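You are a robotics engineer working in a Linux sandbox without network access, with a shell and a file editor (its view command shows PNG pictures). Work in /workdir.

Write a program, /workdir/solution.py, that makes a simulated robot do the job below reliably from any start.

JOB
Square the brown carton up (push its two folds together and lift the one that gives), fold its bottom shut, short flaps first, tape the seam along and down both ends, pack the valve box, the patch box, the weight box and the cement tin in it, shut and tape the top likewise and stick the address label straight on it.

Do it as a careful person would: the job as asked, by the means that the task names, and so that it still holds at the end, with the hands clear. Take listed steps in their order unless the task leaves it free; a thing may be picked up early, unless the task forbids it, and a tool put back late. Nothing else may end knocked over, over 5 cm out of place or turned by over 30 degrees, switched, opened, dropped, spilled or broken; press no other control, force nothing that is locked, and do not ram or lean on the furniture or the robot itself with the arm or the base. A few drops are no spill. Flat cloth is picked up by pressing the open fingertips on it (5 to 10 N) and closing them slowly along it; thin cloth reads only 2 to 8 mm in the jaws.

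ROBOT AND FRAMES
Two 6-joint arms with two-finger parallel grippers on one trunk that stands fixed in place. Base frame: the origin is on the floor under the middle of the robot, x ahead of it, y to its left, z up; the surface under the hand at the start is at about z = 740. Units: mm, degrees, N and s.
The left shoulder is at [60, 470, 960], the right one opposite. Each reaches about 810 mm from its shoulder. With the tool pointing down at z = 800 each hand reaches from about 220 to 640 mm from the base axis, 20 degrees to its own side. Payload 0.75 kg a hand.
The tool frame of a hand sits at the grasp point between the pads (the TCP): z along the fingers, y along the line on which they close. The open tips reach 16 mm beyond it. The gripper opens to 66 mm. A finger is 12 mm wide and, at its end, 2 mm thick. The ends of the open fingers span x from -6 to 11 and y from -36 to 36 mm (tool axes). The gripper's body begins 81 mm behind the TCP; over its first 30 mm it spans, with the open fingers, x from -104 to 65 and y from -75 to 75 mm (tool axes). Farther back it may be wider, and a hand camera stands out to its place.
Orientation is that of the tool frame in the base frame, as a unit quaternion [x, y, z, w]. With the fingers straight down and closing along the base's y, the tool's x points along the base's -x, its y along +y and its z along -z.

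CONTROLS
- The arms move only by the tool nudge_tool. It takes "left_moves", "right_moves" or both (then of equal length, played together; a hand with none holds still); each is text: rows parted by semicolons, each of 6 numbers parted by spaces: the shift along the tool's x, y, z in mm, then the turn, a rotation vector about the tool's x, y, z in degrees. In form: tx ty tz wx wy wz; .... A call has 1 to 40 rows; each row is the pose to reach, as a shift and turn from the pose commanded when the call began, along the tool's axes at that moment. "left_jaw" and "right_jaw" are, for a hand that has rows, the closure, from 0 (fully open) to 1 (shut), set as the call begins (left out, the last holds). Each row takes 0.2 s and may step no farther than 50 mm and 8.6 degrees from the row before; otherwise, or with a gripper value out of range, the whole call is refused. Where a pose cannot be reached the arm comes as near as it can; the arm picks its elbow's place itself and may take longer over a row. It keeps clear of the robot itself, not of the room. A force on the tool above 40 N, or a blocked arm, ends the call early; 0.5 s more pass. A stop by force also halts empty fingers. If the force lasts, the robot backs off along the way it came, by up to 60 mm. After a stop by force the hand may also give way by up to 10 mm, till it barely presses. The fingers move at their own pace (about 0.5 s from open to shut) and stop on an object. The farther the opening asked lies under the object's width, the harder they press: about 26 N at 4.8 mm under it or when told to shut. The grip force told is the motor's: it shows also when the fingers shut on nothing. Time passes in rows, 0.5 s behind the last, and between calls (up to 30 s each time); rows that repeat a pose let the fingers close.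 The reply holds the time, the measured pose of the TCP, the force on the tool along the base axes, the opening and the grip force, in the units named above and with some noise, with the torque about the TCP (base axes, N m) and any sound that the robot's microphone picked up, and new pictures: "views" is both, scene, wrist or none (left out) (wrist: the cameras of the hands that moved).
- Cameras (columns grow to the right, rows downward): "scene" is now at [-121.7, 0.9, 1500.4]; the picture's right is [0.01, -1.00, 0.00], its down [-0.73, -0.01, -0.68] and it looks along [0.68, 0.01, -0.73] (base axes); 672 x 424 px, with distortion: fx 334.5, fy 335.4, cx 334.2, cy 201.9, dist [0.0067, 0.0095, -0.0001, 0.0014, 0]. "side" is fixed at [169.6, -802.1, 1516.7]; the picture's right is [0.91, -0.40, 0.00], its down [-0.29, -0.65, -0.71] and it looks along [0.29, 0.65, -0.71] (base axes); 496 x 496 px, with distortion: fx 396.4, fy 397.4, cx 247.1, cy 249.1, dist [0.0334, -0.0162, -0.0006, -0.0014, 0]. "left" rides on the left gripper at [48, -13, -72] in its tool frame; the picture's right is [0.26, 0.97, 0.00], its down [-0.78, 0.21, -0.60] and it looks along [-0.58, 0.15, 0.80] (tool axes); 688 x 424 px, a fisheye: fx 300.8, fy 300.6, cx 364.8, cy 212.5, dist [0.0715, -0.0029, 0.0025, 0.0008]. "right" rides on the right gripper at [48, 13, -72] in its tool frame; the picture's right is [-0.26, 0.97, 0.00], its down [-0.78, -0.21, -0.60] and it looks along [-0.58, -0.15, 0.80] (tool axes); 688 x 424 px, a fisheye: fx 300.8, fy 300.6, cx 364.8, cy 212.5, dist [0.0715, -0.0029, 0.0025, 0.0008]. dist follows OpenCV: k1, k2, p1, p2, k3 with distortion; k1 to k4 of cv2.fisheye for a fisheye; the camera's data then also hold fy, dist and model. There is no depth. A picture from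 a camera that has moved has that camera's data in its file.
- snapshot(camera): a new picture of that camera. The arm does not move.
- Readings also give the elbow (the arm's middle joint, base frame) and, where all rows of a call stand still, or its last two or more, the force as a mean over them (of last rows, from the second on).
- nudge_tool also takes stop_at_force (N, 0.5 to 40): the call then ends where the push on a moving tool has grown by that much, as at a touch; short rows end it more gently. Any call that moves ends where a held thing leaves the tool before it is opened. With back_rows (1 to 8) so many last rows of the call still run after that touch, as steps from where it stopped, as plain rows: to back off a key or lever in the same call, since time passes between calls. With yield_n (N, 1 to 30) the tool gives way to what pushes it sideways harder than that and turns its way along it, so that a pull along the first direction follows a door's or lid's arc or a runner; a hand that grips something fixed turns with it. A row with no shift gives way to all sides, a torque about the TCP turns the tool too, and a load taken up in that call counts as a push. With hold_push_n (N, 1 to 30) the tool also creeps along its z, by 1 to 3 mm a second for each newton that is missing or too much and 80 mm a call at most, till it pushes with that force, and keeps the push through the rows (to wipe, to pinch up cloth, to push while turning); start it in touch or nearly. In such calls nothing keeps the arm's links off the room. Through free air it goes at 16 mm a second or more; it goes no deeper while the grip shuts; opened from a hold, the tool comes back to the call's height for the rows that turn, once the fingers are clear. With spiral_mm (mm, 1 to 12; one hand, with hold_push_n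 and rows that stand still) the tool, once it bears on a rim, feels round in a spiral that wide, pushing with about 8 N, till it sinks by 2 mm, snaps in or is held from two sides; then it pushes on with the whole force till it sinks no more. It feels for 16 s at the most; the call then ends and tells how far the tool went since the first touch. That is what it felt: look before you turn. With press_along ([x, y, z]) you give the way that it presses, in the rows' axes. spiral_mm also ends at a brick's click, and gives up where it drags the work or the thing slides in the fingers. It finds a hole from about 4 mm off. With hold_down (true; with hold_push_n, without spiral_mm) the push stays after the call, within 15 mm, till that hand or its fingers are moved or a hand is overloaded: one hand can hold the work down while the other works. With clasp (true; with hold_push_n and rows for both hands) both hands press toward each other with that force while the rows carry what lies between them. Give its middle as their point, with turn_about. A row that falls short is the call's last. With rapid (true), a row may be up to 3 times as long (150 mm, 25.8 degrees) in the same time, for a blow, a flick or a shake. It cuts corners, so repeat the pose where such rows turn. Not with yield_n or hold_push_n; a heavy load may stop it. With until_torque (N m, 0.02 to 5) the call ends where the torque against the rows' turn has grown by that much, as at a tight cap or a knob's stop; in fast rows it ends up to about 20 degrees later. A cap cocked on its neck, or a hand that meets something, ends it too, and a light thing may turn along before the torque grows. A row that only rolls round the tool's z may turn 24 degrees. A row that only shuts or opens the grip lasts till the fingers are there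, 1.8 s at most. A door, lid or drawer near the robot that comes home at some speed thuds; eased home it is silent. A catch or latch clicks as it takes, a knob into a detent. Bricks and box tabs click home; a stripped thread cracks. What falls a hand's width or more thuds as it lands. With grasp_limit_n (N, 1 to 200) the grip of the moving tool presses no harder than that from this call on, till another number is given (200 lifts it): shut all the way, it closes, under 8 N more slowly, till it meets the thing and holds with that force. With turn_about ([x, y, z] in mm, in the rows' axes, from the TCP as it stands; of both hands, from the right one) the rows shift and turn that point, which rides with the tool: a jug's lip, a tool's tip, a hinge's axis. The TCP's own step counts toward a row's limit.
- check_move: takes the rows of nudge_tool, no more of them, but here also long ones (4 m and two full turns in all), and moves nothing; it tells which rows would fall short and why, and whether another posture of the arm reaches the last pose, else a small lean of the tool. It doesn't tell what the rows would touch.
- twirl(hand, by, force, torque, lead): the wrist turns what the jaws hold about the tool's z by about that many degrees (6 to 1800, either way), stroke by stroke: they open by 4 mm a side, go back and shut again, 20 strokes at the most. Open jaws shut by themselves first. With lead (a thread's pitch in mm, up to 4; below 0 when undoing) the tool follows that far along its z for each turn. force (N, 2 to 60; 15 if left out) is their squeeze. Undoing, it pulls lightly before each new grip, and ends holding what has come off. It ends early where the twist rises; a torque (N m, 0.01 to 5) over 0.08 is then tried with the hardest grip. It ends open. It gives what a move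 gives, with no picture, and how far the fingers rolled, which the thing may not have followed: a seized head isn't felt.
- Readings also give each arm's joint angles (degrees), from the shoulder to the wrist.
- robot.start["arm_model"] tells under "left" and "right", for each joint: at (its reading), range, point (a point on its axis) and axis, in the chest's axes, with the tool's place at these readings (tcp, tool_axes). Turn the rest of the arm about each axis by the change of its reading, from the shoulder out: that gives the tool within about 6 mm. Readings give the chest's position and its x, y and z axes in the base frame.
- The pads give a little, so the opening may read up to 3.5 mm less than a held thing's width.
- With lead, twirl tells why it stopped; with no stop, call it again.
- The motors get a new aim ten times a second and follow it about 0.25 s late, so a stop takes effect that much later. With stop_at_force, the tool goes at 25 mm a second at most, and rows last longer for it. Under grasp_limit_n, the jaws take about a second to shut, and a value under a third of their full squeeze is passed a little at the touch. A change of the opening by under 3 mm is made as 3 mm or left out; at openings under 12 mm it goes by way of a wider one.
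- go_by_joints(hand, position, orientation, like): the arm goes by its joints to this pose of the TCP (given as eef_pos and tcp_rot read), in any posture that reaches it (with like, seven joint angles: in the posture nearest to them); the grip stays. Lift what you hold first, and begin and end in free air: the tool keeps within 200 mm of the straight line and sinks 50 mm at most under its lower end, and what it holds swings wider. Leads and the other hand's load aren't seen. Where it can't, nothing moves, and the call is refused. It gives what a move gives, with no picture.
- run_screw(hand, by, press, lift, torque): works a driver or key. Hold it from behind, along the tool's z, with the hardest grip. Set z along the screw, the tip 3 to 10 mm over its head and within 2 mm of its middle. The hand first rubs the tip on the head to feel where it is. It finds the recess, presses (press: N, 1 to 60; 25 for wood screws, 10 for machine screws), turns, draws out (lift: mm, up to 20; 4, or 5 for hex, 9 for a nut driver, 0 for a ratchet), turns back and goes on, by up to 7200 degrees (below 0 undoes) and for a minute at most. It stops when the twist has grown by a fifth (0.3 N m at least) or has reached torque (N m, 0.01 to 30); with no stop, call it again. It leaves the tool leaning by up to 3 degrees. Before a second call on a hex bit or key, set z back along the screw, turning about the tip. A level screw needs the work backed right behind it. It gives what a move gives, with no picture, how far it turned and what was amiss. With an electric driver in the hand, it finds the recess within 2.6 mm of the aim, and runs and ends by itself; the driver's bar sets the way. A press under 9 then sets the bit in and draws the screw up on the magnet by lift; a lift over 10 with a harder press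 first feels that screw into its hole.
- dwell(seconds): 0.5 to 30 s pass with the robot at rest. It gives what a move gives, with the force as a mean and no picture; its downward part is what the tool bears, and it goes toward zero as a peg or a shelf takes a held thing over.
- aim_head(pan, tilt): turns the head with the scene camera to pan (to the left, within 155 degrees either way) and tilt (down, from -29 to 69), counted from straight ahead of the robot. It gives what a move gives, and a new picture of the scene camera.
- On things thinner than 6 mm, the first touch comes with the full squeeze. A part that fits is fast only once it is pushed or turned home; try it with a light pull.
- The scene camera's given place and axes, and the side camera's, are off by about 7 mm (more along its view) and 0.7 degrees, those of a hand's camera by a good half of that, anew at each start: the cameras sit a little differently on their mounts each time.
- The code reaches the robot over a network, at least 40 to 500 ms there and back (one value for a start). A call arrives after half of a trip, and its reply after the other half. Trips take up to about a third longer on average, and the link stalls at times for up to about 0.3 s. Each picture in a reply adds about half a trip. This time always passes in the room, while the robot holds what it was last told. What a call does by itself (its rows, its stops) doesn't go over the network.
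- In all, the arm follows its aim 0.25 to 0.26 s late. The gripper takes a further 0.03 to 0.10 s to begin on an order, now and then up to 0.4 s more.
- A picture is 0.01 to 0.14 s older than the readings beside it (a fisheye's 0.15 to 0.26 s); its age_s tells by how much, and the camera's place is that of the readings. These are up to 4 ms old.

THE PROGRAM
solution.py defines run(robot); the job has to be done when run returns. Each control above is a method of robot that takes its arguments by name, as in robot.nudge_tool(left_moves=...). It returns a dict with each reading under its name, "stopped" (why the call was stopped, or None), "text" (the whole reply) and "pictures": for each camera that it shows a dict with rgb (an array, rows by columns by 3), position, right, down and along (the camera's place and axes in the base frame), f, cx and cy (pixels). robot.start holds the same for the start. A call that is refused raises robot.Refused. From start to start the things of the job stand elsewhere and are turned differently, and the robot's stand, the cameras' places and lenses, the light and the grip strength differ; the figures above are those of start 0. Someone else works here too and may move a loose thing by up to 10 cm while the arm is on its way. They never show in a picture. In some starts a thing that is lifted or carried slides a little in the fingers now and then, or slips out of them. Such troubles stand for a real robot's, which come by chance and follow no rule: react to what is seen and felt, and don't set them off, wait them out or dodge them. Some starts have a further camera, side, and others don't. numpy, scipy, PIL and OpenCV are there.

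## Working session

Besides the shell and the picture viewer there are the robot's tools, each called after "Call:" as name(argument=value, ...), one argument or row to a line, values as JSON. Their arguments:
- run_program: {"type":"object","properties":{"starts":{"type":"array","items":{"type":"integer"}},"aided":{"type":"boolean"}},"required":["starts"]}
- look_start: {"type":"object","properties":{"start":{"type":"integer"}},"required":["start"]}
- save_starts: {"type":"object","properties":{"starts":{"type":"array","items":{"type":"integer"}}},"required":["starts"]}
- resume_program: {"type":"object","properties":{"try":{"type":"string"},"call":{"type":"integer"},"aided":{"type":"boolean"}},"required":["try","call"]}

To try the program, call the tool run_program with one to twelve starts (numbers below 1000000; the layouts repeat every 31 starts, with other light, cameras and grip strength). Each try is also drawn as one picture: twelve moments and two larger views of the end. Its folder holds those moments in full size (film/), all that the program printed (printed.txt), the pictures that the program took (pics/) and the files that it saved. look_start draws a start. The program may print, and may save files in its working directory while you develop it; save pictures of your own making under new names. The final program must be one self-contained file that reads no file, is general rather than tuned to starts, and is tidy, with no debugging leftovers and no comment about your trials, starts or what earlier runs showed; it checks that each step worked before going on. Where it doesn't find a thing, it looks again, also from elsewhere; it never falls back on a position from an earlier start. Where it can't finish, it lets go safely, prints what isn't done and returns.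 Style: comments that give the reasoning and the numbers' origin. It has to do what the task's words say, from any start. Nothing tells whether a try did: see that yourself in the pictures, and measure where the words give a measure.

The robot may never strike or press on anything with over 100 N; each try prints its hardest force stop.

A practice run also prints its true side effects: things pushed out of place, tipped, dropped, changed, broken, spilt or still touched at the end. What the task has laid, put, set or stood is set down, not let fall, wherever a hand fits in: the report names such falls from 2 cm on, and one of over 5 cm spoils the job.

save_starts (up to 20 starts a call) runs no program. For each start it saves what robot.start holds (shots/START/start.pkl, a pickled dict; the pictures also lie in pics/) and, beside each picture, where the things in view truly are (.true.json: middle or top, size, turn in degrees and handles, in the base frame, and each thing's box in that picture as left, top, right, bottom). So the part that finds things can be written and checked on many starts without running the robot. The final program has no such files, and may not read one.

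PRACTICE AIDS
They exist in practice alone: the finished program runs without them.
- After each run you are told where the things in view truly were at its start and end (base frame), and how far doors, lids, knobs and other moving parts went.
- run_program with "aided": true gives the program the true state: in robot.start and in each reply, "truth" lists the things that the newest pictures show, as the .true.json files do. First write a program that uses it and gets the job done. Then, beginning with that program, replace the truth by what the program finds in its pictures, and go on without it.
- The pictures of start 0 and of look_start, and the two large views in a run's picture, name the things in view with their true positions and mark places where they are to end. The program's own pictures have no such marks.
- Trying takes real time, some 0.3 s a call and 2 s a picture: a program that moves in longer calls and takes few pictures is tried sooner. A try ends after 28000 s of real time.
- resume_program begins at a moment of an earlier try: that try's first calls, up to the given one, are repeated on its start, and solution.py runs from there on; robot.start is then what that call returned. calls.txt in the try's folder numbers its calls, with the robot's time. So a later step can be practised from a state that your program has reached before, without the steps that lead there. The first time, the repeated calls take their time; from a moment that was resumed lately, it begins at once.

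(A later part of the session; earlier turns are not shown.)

```bash
cd /workdir && ls -la && cat base.py
```

```text
total 244
drwxr-xr-x  7 agent agent  4096 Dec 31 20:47 .
drwxr-xr-x 22 root  root   4096 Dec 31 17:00 ..
-rw-r--r--  1 agent agent  1279 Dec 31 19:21 an1.py
-rw-r--r--  1 agent agent   970 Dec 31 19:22 an2.py
-rw-r--r--  1 agent agent  1518 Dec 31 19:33 an3.py
-rw-r--r--  1 agent agent  2525 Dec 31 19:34 an4.py
-rw-r--r--  1 agent agent  2711 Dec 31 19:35 an5.py
-rw-r--r--  1 agent agent  1062 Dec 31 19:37 an6.py
-rw-r--r--  1 agent agent  1233 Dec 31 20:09 an7.py
-rw-r--r--  1 agent agent  2861 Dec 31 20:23 an8.py
-rw-r--r--  1 agent agent  3556 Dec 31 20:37 base.py
-rw-r--r--  1 agent agent  3670 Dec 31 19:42 calib.py
-rw-r--r--  1 agent agent  2548 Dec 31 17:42 cam.py
lrwxrwxrwx  1 agent agent    15 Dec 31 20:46 cur -> runs/048_start8
-rw-r--r--  1 agent agent  1353 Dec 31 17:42 dev.py
-rw-r--r--  1 agent agent  2318 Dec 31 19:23 dry.py
-rw-r--r--  1 agent agent  3229 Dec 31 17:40 exp0.py
-rw-r--r--  1 agent agent  1243 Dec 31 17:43 exp1.py
-rw-r--r--  1 agent agent  1302 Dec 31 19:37 exp10.py
-rw-r--r--  1 agent agent  3286 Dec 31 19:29 exp11.py
-rw-r--r--  1 agent agent   631 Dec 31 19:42 exp12.py
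-rw-r--r--  1 agent agent   493 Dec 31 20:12 exp13.py
-rw-r--r--  1 agent agent  1838 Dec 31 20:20 exp14.py
-rw-r--r--  1 agent agent  1905 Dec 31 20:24 exp15.py
-rw-r--r--  1 agent agent   961 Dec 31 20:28 exp16.py
-rw-r--r--  1 agent agent  1113 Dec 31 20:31 exp17.py
-rw-r--r--  1 agent agent  2969 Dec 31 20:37 exp18.py
-rw-r--r--  1 agent agent  1315 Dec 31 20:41 exp19.py
-rw-r--r--  1 agent agent  1245 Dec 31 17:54 exp2.py
-rw-r--r--  1 agent agent  1468 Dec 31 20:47 exp20.py
-rw-r--r--  1 agent agent   293 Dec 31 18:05 exp3.py
-rw-r--r--  1 agent agent   958 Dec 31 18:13 exp4.py
-rw-r--r--  1 agent agent   826 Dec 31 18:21 exp5.py
-rw-r--r--  1 agent agent   832 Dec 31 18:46 exp6.py
-rw-r--r--  1 agent agent  1239 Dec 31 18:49 exp7.py
-rw-r--r--  1 agent agent   997 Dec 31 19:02 exp8.py
-rw-r--r--  1 agent agent   708 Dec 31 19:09 exp9.py
-rw-r--r--  1 agent agent  1010 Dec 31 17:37 kin.py
-rwxr-xr-x  1 agent agent   254 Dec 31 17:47 last.sh
-rw-r--r--  1 agent agent     0 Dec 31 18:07 log.txt
-rw-r--r--  1 agent agent   263 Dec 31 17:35 lt.py
-rw-r--r--  1 agent agent   638 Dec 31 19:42 mk.py
-rw-r--r--  1 agent agent   782 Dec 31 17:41 mont.py
drwxr-xr-x  2 agent agent  4096 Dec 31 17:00 pics
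drwxr-xr-x 51 agent agent  4096 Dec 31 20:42 runs
-rw-r--r--  1 agent agent  1598 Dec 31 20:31 s1.py
-rw-r--r--  1 agent agent  1076 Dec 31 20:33 s2.py
drwxr-xr-x 33 agent agent  4096 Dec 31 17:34 shots
-rw-r--r--  1 agent agent 26117 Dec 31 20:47 solution.py
drwxr-xr-x  3 agent agent  4096 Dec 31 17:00 start0
drwxr-xr-x  2 agent agent  4096 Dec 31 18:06 v
-rw-r--r--  1 agent agent 13283 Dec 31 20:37 xb.py
import math
import time

import cv2
import numpy as np
from scipy import ndimage
from scipy.optimize import least_squares
from scipy.spatial.transform import Rotation

L, R = "left", "right"
X, Y, Z = np.eye(3)
TABLE = 740.0
SHOULDER = {L: np.array([60.0, 470.0, 960.0]), R: np.array([60.0, -470.0, 960.0])}
MIRROR = {L: -1.0, R: 1.0}
UPPER = np.array([59.55, 0.0, 300.0])
FOREARM, WRIST = 300.0, 199.7
Q_LO = np.array([-175.0, -104, 2, -175, -105, -175])
Q_HI = np.array([175.0, 70, 178, 175, 126, 175])
ZERO = {L: np.zeros(6), R: np.zeros(6)}


def vec(*a):
    return np.array(a, float)


def unit(v):
    v = np.asarray(v, float)
    return v / np.linalg.norm(v)


def norm(v):
    return float(np.linalg.norm(v))


def rot(axis, deg):
    x, y, z = unit(axis)
    a = math.radians(deg)
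    k = np.array([[0, -z, y], [z, 0, -x], [-y, x, 0]])
    return np.eye(3) + math.sin(a) * k + (1 - math.cos(a)) * k @ k


def rotv(v):
    a = norm(v)
    return np.eye(3) if a < 1e-9 else rot(v, a)


def logr(m):
    return np.degrees(Rotation.from_matrix(m).as_rotvec())


def pose(p=(0, 0, 0), r=None):
    t = np.eye(4)
    t[:3, 3] = p
    if r is not None:
        t[:3, :3] = r
    return t


def inv(t):
    return pose(-t[:3, :3].T @ t[:3, 3], t[:3, :3].T)


def at(t, p):
    return np.asarray(p, float) @ t[:3, :3].T + t[:3, 3]


def shifted(t, d):
    return pose(t[:3, 3] + d, t[:3, :3])


def turned(t, r, about):
    return pose(about + r @ (t[:3, 3] - about), r @ t[:3, :3])


def axes(z, y=None, x=None):
    z = unit(z)
    if y is None:
        y = np.cross(z, x)
    y = unit(y - z * np.dot(y, z))
    return np.column_stack([np.cross(y, z), y, z])


def blend(a, b, s):
    return pose(a[:3, 3] * (1 - s) + b[:3, 3] * s, a[:3, :3] @ rotv(s * logr(a[:3, :3].T @ b[:3, :3])))


def gap(a, b):
    return norm(a[:3, 3] - b[:3, 3]), norm(logr(a[:3, :3].T @ b[:3, :3]))


def wrap(a, period=360.0):
    return (a + period / 2) % period - period / 2


def links(hand, q):
    m = MIRROR[hand]
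    r2 = rot(Z, m * q[0]) @ rot(Y, q[1])
    r3 = r2 @ rot(Y, q[2])
    elbow = SHOULDER[hand] + r2 @ UPPER
    wrist = elbow + r3[:, 2] * FOREARM
    r6 = r3 @ rot(Z, m * q[3]) @ rot(Y, q[4]) @ rot(Z, m * q[5])
    return elbow, wrist, pose(wrist + r6[:, 2] * WRIST, r6)


def fk(hand, q):
    return links(hand, q)[2]


def ik_all(hand, t):
    m = MIRROR[hand]
    w = t[:3, 3] - WRIST * t[:3, 2] - SHOULDER[hand]
    d, up = norm(w), norm(UPPER)
    c = (d * d - up * up - FOREARM ** 2) / (2 * up * FOREARM)
    if abs(c) > 1:
        return []
    bend = math.acos(c)
    knee = math.atan2(UPPER[0], UPPER[2])
    q1 = math.degrees(math.atan2(w[1], w[0]))
    q2 = math.degrees(math.atan2(math.hypot(w[0], w[1]), w[2]) - knee
                      - math.atan2(FOREARM * math.sin(bend), up + FOREARM * math.cos(bend)))
    q3 = math.degrees(bend + knee)
    r = (rot(Z, q1) @ rot(Y, q2 + q3)).T @ t[:3, :3]
    out = []
    for s in (1, -1):
        q5 = s * math.degrees(math.acos(np.clip(r[2, 2], -1, 1)))
        q4 = math.degrees(math.atan2(s * r[1, 2], s * r[0, 2]))
        q6 = math.degrees(math.atan2(s * r[2, 1], -s * r[2, 0]))
        q = vec(m * q1, q2, q3, m * q4, q5, m * q6)
        if np.all(q >= Q_LO + np.maximum(ZERO[hand], 0)) and np.all(q <= Q_HI + np.minimum(ZERO[hand], 0)):
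            out.append(q)
    return out


def ik(hand, t, near=None):
    qs = ik_all(hand, t)
    if not qs:
        return None
    near = vec(0, 0, 90, 0, 60, 0) if near is None else near
    return min(qs, key=lambda q: np.abs(q - near)[3:].sum())
```

```bash
cd /workdir && cat xb.py && cat exp20.py && cat mk.py dry.py last.sh
```

```text
# ---- experiment helpers
LOG = open("log.txt", "w")
def log(*a):
    print(*a, file=LOG); LOG.flush()
np.set_printoptions(precision=1, suppress=True, linewidth=200)
import pickle
CAL8 = [-0.2,-0.3,0.,0.1,0.3,6.1,5.2,2.5,6.9,-0.1,0.2,0.,-1.3,0.2,-1.1,4.1,1.5,-0.7,5.5,-0.5,3.3,-0.1,-0.5,-0.4,-0.7,-5.,1.3,0.5,0.4,-0.6]
def slack(h, q):
    e, w, t = links(h, q); s = SHOULDER[h]
    out = rot(Z, MIRROR[h] * q[0])[:, 0]
    fore, hand = (e + w) / 2, w + 110 * t[:3, 2]
    g2 = ((s + e) / 2 + fore + hand - 3 * s) @ out / 1000; g3 = (fore + hand - 2 * e) @ out / 1000
    return vec(0, 1.55 * g2, 0.7 * g3, 0, 0, 0), vec(0.2, 0.62 + 0.5 * abs(g2), 0.46, 0.3, 0.3, 0.3)
class Bot:
    def __init__(s, robot, st=None, n=0):
        s.r = robot; s.n = n - 1; s.T = {}
        s.cal = Calibration(CAL8); s.off = {h: s.cal.offsets(h) for h in (L, R)}; ZERO.update(s.off)
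        s.take(robot.start)
        if st and "raw" in st:
            s.cmd, s.raw, s.side, s.bias = st["cmd"], st["raw"], st["side"], st["bias"]
            if "off" not in st: s.cmd = {h: fk(h, ik(h, s.cmd[h], s.q[h]) + s.off[h]) for h in (L, R)}
        else:
            s.cmd = {h: s.pose[h].copy() for h in (L, R)}; s.raw = dict(s.read)
            s.side = {h: np.zeros(6) for h in (L, R)}; s.bias = {h: np.zeros(6) for h in (L, R)}
            for h in (L, R): s.jump(h, s.pose[h], s.q[h])
    def jump(s, h, t, near=None):
        q = ik(h, t, s.q[h] if near is None else near); sag, db = slack(h, q)
        s.side[h] = np.clip((q - s.q[h]) / 0.3, -1, 1); s.bias[h] = np.zeros(6)
        qc = q - s.off[h] - sag + s.side[h] * db
        s.cmd[h] = t; s.raw[h] = c = fk(h, qc)
        return s.call("go_by_joints", hand=h, position=c[:3, 3].tolist(), orientation=Rotation.from_matrix(c[:3, :3]).as_quat().tolist(), like=np.insert(qc, 2, 0).tolist())
    def take(s, o):
        s.o = {**getattr(s, "o", {}), **o}; s.n += 1
        if L + "_eef_pos" in o:
            s.read = {h: pose(o[h + "_eef_pos"], Rotation.from_quat(o[h + "_tcp_rot"]).as_matrix()) for h in (L, R)}
            s.q = {h: np.delete(np.array(o[h + "_joint angles"], float), 2) + s.off[h] for h in (L, R)}
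            s.pose = {h: fk(h, s.q[h]) for h in (L, R)}
        if o.get("pictures"):
            s.T = {t["name"]: t for t in o.get("truth", [])}; s.pics = o["pictures"]
        if hasattr(s, "cmd"):
            if o.get("stopped"):
                log("STOP", o["stopped"][:200])
                for h in (L, R):
                    s.cmd[h] = s.pose[h].copy(); s.raw[h] = s.read[h].copy(); s.bias[h] = np.zeros(6)
            pickle.dump(dict(cmd=s.cmd, raw=s.raw, side=s.side, bias=s.bias, off=s.off), open("cmd%03d.pkl" % s.n, "wb"))
            pickle.dump(({k: v for k, v in s.o.items() if k != "pictures"}, s.T), open("obs%03d.pkl" % s.n, "wb"))
            extra = [l for l in o["text"].split("\n") if not l.startswith(("t:", "left_", "right_", "chest", "head", "left joints", "right joints", "taken", "stop"))]
            if extra: log("  #%d" % s.n, extra)
        return o
    def call(s, name, **kw):
        return s.take(getattr(s.r, name)(**kw))
    def send(s, paths, **kw):
        n = max(len(p) for p in paths.values())
        views = kw.pop("views", None)
        if views: n += 3
        raw = {}; want = {}
        for h, p in paths.items():
            p = want[h] = (list(p) + [p[-1]] * n)[:n]
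            q = ik(h, s.cmd[h], s.q[h]); raw[h] = [s.raw[h]]
            if q is None: q = s.q[h]
            for k, t in enumerate(p):
                q2 = ik(h, t, q)
                assert q2 is not None and np.abs(q2 - q).max() < 70, "path %s row %d: %s -> %s at %s" % (h, k, q, q2, t[:3, 3])
                s.side[h] = np.clip(s.side[h] + (q2 - q) / 0.15, -1, 1)
                s.bias[h] = s.bias[h] * np.exp(-np.abs(q2 - q).max() / 40)
                sag, db = slack(h, q2); q = q2
                raw[h].append(fk(h, q - s.off[h] - sag + s.side[h] * db + s.bias[h]))
        rows = []
        for k in range(n):
            m = max(math.ceil(max(d / 49, r / 8.4, 1)) for d, r in (gap(raw[h][k], raw[h][k + 1]) for h in raw))
            rows += [({h: blend(raw[h][k], raw[h][k + 1], (i + 1) / m) for h in raw}, k) for i in range(m)]
        for i in range(0, len(rows), 40):
            part = rows[i:i + 40]; args = {}
            for h in paths:
                c = inv(s.raw[h])
                args[h + "_moves"] = ";".join(" ".join("%.3f" % v for v in np.r_[(c @ r[h])[:3, 3], logr((c @ r[h])[:3, :3])]) for r, _ in part)
                s.raw[h] = part[-1][0][h]; s.cmd[h] = want[h][part[-1][1]]
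            if views and i + 40 >= len(rows): args["views"] = views
            o = s.take(s.r.nudge_tool(**args, **kw))
            if o["stopped"]:
                assert "stop_at_force" in kw
                break
            assert "out of reach" not in o["text"]
        return o
    def settle(s, hands, **kw):
        for h in hands:
            e = ik(h, s.cmd[h], s.q[h]) - s.q[h]
            for j in range(6):
                if abs(e[j]) > 0.12:
                    if e[j] * s.side[h][j] > 0: s.bias[h][j] += e[j]
                    s.side[h][j] = np.sign(e[j])
        return s.send({h: [s.cmd[h]] * 2 for h in hands}, **kw)
    def line(s, a, b, mm=40, deg=8):
        d, r = gap(a, b)
        n = max(1, math.ceil(max(d / mm, r / deg)))
        return [blend(a, b, (i + 1) / n) for i in range(n)]
    def joint_path(s, h, t):
        q0 = ik(h, s.cmd[h], s.q[h]); q1 = ik(h, t, q0)
        assert q1 is not None, "no ik %s %s" % (h, t)
        n = 2
        while True:
            p = [fk(h, q0 + (q1 - q0) * i / n) for i in range(n + 1)]
            if all(gap(a, b)[0] < 45 and gap(a, b)[1] < 8 for a, b in zip(p, p[1:])): return p[1:]
            n += 1
    def goto(s, t, **kw):
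        return s.send({h: s.joint_path(h, p) for h, p in t.items()}, **kw)
    def move(s, t, mm=30, deg=6, fix=0, **kw):
        views = kw.pop("views", None)
        o = s.send({h: s.line(s.cmd[h], p, mm, deg) for h, p in t.items()}, views=None if fix else views, **kw)
        for k in range(fix):
            o = s.settle(list(t), views=views if k == fix - 1 else None)
        return o
    def jaw(s, h, mm, rows=4, **kw):
        return s.send({h: [s.cmd[h]] * rows}, **{h + "_jaw": float(np.clip(1 - mm / 66, 0, 1))}, **kw)
    def rep(s, tag="", hands=(L, R)):
        for h in hands:
            log("#%d" % s.n, tag, h[0], "at", s.pose[h][:3, 3], "err", s.pose[h][:3, 3] - s.cmd[h][:3, 3], logr(s.pose[h][:3, :3] @ s.cmd[h][:3, :3].T), "F", s.o.get(h + "_ft_force"), "w", s.o.get(h + "_grip_width"), s.o.get(h + "_finger_force"))
    def tru(s, *names):
        for n in names:
            t = s.T.get(n)
            log("   ", n, t and {k: v for k, v in t.items() if k in ("centre", "yaw", "tilt", "handles", "foot_top_z", "top")})
    def carton(s):
        out = []
        for n, t in sorted(s.T.items()):
            if n.startswith("brown carton"):
                k = "".join(w[0] for w in n.split()[2:]) if "back" not in n else "K" + "".join(w[0] for w in n.split()[3:])
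                if "now" in t: out.append("%s=%d" % (k, t["now"]) + (str([int(v) for v in t["centre"]]) if "wall" in n else ""))
                elif "centre" in t: out.append("C%s y%d t%d" % ([int(v) for v in t["centre"]], t["yaw"], t["tilt"]))
        log("    #%d carton" % s.n, " ".join(out))

CAM = {L: pose((48, -13, -72), axes((-0.58, 0.15, 0.80), vec(-0.78, 0.21, -0.60))), R: pose((48, 13, -72), axes((-0.58, -0.15, 0.80), vec(-0.78, -0.21, -0.60)))}
def look(h, eye, target, far):
    return pose(eye, axes(np.subtract(target, eye), np.array(far, float))) @ inv(CAM[h])
def down(p, yaw=0):
    return pose(p, rot(Z, yaw) @ axes(-Z, Y))
def tipat(p, z, x):
    r = axes(z, x=np.array(x, float))
    return pose(np.array(p, float) - 16 * r[:, 2], r)
def lean(deg, d):
    return -Z * math.cos(math.radians(deg)) + unit(d) * math.sin(math.radians(deg))
def state(b):
    b.call("snapshot", camera="scene")
def gun_frame(t):
    r = rot(Z, t["yaw"])
    return pose(np.array(t["centre"]) + r @ vec(141.5, -50.5, 0), r)
def gun_grip(phi, x, z=-5):
    return pose((x, 33, z), axes(lean(phi, X), Y))
def gun_at(p, alpha, travel=-X):
    a = math.radians(alpha); t = unit(travel)
    xg = -t * math.cos(a) - Z * math.sin(a); zg = np.cross(Z, t)
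    return pose(p, np.column_stack([xg, np.cross(zg, xg), zg]))

def truth_carton(T):
    """Frame of the carton (x long: right->left wall, y: front->back wall, z: bottom->top) and wall angle from the truth."""
    th = None
    for n, s in (("left", 1), ("right", 1), ("back", -1)):
        t = T.get("brown carton %s wall" % n)
        if t: th = t["now"] if s > 0 else 180 - t["now"]
    if th is None: th = 90
    c, s = math.cos(math.radians(th)), math.sin(math.radians(th))
    v = vec(-c, s, 0); n = vec(s, c, 0)
    mid = {"front": -85 * v - 1.75 * Y, "back": 85 * v + 1.75 * Y, "left": 120 * X + 1.75 * n, "right": -120 * X - 1.75 * n}
    a, b = [], []
    for k, m in mid.items():
        t = T.get("brown carton" if k == "front" else "brown carton %s wall" % k)
        if t: a.append(m); b.append(t["centre"])
        for e, sg in (("top", 1), ("bottom", -1)):
            t = T.get("brown carton %s %s flap" % (k, e))
            if t: a.append(m + sg * Z * (51 if k in ("front", "back") else 47)); b.append(t["pivot"])
    a, b = np.array(a), np.array(b, float)
    r = Rotation.align_vectors(b - b.mean(0), a - a.mean(0))[0].as_matrix()
    return pose(b.mean(0) - r @ a.mean(0), r), th
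def kt(b, tag=""):
    state(b); K, th = truth_carton(b.T)
    fl = " ".join("%s%s=%d" % (k[0] if k != "back" else "k", e[0], b.T["brown carton %s %s flap" % (k, e)]["now"]) for e in ("bottom", "top") for k in ("left", "right", "front", "back") if "brown carton %s %s flap" % (k, e) in b.T)
    log("    #%d %s K" % (b.n, tag), K[:3, 3], "l", K[:3, 0] * 10, "h", K[:3, 2] * 10, "th %.0f" % th, fl)
    return K
def clasp_poses(K, jaw, up, tilt, half, off=(0, 0, 0)):
    """Hands on the end walls; jaw: direction (carton frame) of the line of the two tips; up: side toward which the wrists are raised (and where the mount is)."""
    out = {}
    for h, s in ((L, 1), (R, -1)):
        s = s * (1 if K[1, 0] > 0 else -1)
        z = -s * X * math.cos(math.radians(abs(tilt))) - np.sign(tilt or 1) * np.array(up) * math.sin(math.radians(abs(tilt)))
        out[h] = K @ tipat(s * half * X + np.array(off, float), z, -np.array(up, float))
    return out
def clasp2(K, mount, half, off=(0, 0, 0), tw=0, th=0):
    """Tips spread along the carton's y. mount: +-1, side (carton z) of the camera mount. tw: wrists raised toward +y, th: toward +z."""
    out = {}
    for h, s in ((L, 1), (R, -1)):
        s = s * (1 if K[1, 0] > 0 else -1)
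        z = -s * X - math.tan(math.radians(tw)) * Y - math.tan(math.radians(th)) * Z
        out[h] = K @ tipat(s * half * X + np.array(off, float), z, -mount * Z)
    return out
def flap_tip(K, side, end, ang, r, gap=3.5, along=0):
    """Point on the outer face of a flap. side: outward normal of its wall (carton frame), end: +-1 (carton z)."""
    side = np.array(side, float); short = abs(side[0]) > 0.5
    hinge = side * (121.75 if short else 86.75) + end * Z * (47 if short else 51) + along * np.cross(Z, side)
    a = math.radians(ang)
    d = end * Z * math.cos(a) - side * math.sin(a); n = side * math.cos(a) + end * Z * math.sin(a)
    return at(K, hinge + r * d + gap * n)

J = lambda g: float(np.clip(1 - g / 66, 0, 1))
def top_frame(K):
    """W: middle of the upper opening at the long hinges' height; y along the seam (to the left), z up."""
    y = unit(K[:3, 0] * [1, 1, 0]); y = y * np.sign(y[1])
    return pose(K[:3, 3] + 51 * Z, np.column_stack([np.cross(y, Z), y, Z]))
def through(b, ts, **kw):
    return b.send({h: b.line(b.cmd[h], ts[0][h]) + [t[h] for t in ts[1:]] for h in ts[0]}, **kw)
def long_pt(s, a, r, y, gp=2):
    ar = math.radians(a)
    return vec(s * (86.75 - r * math.sin(ar) + gp * math.cos(ar)), y, r * math.cos(ar) + gp * math.sin(ar))

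def track(h, poses, q):
    """Joint angles along the poses from q on, or None where they break."""
    out = []
    for t in poses:
        q2 = ik(h, t, q)
        if q2 is None or np.abs(q2 - q).max() > 50: return None
        out.append(q2); q = q2
    return out
def enter(b, h, poses):
    """Go by joints to the first pose, in the posture that carries through all of them."""
    ok = [t for t in (track(h, poses, q) for q in ik_all(h, poses[0])) if t]
    assert ok, "no posture %s %s" % (h, [ik_all(h, p) for p in (poses[0], poses[-1])])
    best = min(ok, key=lambda t: np.abs(t[0] - b.q[h]).sum())
    log("   enter", h, best[0], best[-1])
    return b.jump(h, poses[0], best[0])
def grip2(phi, x, z=-5):
    return pose((x, 33, z), axes(lean(phi, X), -Y))
def gun_in_hand(b):
    t = b.T.get("red tape gun")
    if not t: log("   no gun"); return None
    c, h = (at(inv(b.pose[R]), p) for p in (t["centre"], t["handles"][0])); d = c - h
    phi = math.degrees(math.atan2(d[2], d[0])); slip = math.degrees(math.asin(-d[1] / norm(d))) - 10
    r = axes(lean(phi, X), -Y).T
    G = pose(h - r @ vec(-235, 34, 0), r)
    log("   gun phi %.1f slip %.1f tcp in gun" % (phi, slip), inv(G)[:3, 3], "tilt", t["tilt"])
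    return inv(G)
def run(robot):
    b = Bot(robot, **RES)
    W = top_frame(kt(b)); H = gun_in_hand(b); b.call("snapshot", camera="right")
    P = lambda s, z, beta: W @ gun_at((0, s, z), beta, Y) @ H
    def rep(tag, pic=False):
        g = inv(W) @ b.pose[R] @ inv(H)
        log("#%d %s roller" % (b.n, tag), g[:3, 3], "beta %.0f" % math.degrees(math.atan2(-g[2, 0], -g[1, 0])), "F", W[:3, :3].T @ b.o["right_ft_force"], b.o["right_grip_width"])
        if pic:
            kt(b); H2 = gun_in_hand(b); log("      true roller", (inv(W) @ b.pose[R] @ inv(H2))[:3, 3]); b.call("snapshot", camera="side")
    hold = lambda y, z: W @ tipat((0, y, z), lean(50, -Y), -Y)
    b.move({L: hold(85, 50)}, mm=10); b.move({L: hold(0, 55)}); b.move({L: hold(0, -18)}, mm=8); b.rep("hold", [L])
    b.move({R: P(-160, -50, 95)}); b.move({R: P(-124, -50, 95)}, mm=4); rep("in")
    for z in (-30, -10, 5, 18):
        b.move({R: P(-124, z, 95)}, mm=6); rep("up")
    rep("", True)
    b.send({R: [P(-116, 18, 95), P(-108, 14, 95), P(-100, 8, 95), P(-92, 2, 95), P(-84, 2, 95)]}); rep("corner", True)
    b.move({R: P(-60, 2, 92)}, mm=8); rep("top", True)
    side = lambda z: W @ tipat((62, 50, z), lean(50, vec(-1, -0.6, 0)), vec(-1, -0.6, 0))
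    b.move({L: hold(30, 60)}, mm=15, left_jaw=1); kt(b); b.goto({L: side(50)}); b.move({L: side(-18)}, mm=8); b.rep("side", [L])
    b.move({R: P(20, 2, 65)}, mm=8, deg=2); rep("top", True)
    b.move({R: P(100, 2, 40)}, mm=8, deg=2); rep("top", True)
# usage: mk.py exp.py [run call]  -> builds solution.py for an experiment, with the commanded poses at that call
import sys,pickle,glob
src=''.join(open(f).read() for f in ['base.py','cam.py','calib.py','xb.py'])
if len(sys.argv)>2:
    d=glob.glob(f'runs/{int(sys.argv[2]):03d}_*')[0]; n=int(sys.argv[3])
    c=pickle.load(open(f'{d}/cmd{n:03d}.pkl','rb'))
    src+='\nRES=dict(st=%s,n=%d)\n'%('{'+','.join('%r:{%s}'%(k,','.join('%r:np.array(%r)'%(h,t.tolist()) for h,t in v.items())) for k,v in c.items())+'}' if 'raw' in c else None,n)
    print(d,n)
else: src+='\nRES={}\n'
open('solution.py','w').write(src+open(sys.argv[1]).read())
# usage: dry.py run call : runs solution.py on an ideal kinematic mock that begins at that moment (truth frozen)
import sys,pickle,glob,os,runpy,numpy as np
exec(open('/workdir/base.py').read())
d=glob.glob(f'/workdir/runs/{int(sys.argv[1]):03d}_*')[0]; n=int(sys.argv[2])
cmd=pickle.load(open(f'{d}/cmd{n:03d}.pkl','rb'))
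cmd=cmd.get('raw',cmd)
fs=[f for f in sorted(glob.glob(f'{d}/obs*.pkl')) if int(f[-7:-4])>=n]
if fs: o,T=pickle.load(open(fs[0],'rb'))
else:
    o={}; T={'brown carton':dict(name='brown carton',centre=[385,-42,876]),'brown carton back wall':dict(name='brown carton back wall',centre=[551,-93,876],now=92),'brown carton left wall':dict(name='brown carton left wall',centre=[499,50,876],now=88),'brown carton right wall':dict(name='brown carton right wall',centre=[437,-185,876],now=88)}
class Mock:
    class Refused(Exception): pass
    def __init__(s):
        s.q={h:(np.delete(np.array(o[h+'_joint angles'],float),2) if o else ik(h,cmd[h])) for h in (L,R)}; s.start=s.reply()
    def reply(s):
        r=dict(text='taken',stopped=None,pictures={'x':0},truth=list(T.values()))
        for h in (L,R):
            s.q[h]=ik(h,cmd[h],s.q[h])
            r.update({h+'_eef_pos':cmd[h][:3,3],h+'_tcp_rot':Rotation.from_matrix(cmd[h][:3,:3]).as_quat(),h+'_joint angles':np.insert(s.q[h],2,0),h+'_ft_force':[0,0,0],h+'_grip_width':20,h+'_finger_force':0})
        return r
    def nudge_tool(s,**k):
        for h in (L,R):
            if h+'_moves' in k:
                c=cmd[h]; last=np.eye(4)
                for row in k[h+'_moves'].split(';'):
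                    v=np.array(row.split(),float); t=pose(v[:3],rotv(v[3:])); g=gap(last,t); assert g[0]<50 and g[1]<8.6,g
                    last=t; cmd[h]=c@t; s.q[h]=ik(h,cmd[h],s.q[h])
        return s.reply()
    def go_by_joints(s,hand,position,orientation,like=None):
        cmd[hand]=pose(position,Rotation.from_quat(orientation).as_matrix()); s.q[hand]=np.delete(like,2); return s.reply()
    def __getattr__(s,n): return lambda **k: s.reply()
os.makedirs('/tmp/dry',exist_ok=True); os.chdir('/tmp/dry')
try: runpy.run_path('/workdir/solution.py')['run'](Mock()); print('dry ok')
except Exception as e:
    import traceback; print([ (f.lineno,f.line[:110]) for f in traceback.extract_tb(e.__traceback__) if f.name=='run'], repr(e)[:300])
#!/bin/bash
cd /workdir; D=$(ls -d runs/* | tail -1); ln -sfn $D cur; echo $D $(date +%H:%M); cat $D/log.txt 2>/dev/null | cut -c1-${1:-260}; tail -5 $D/printed.txt | cut -c1-300; ls $D/pics/ | grep png | sed 's/.png//' | tr '\n' ' ' | tail -c ${2:-500}
```

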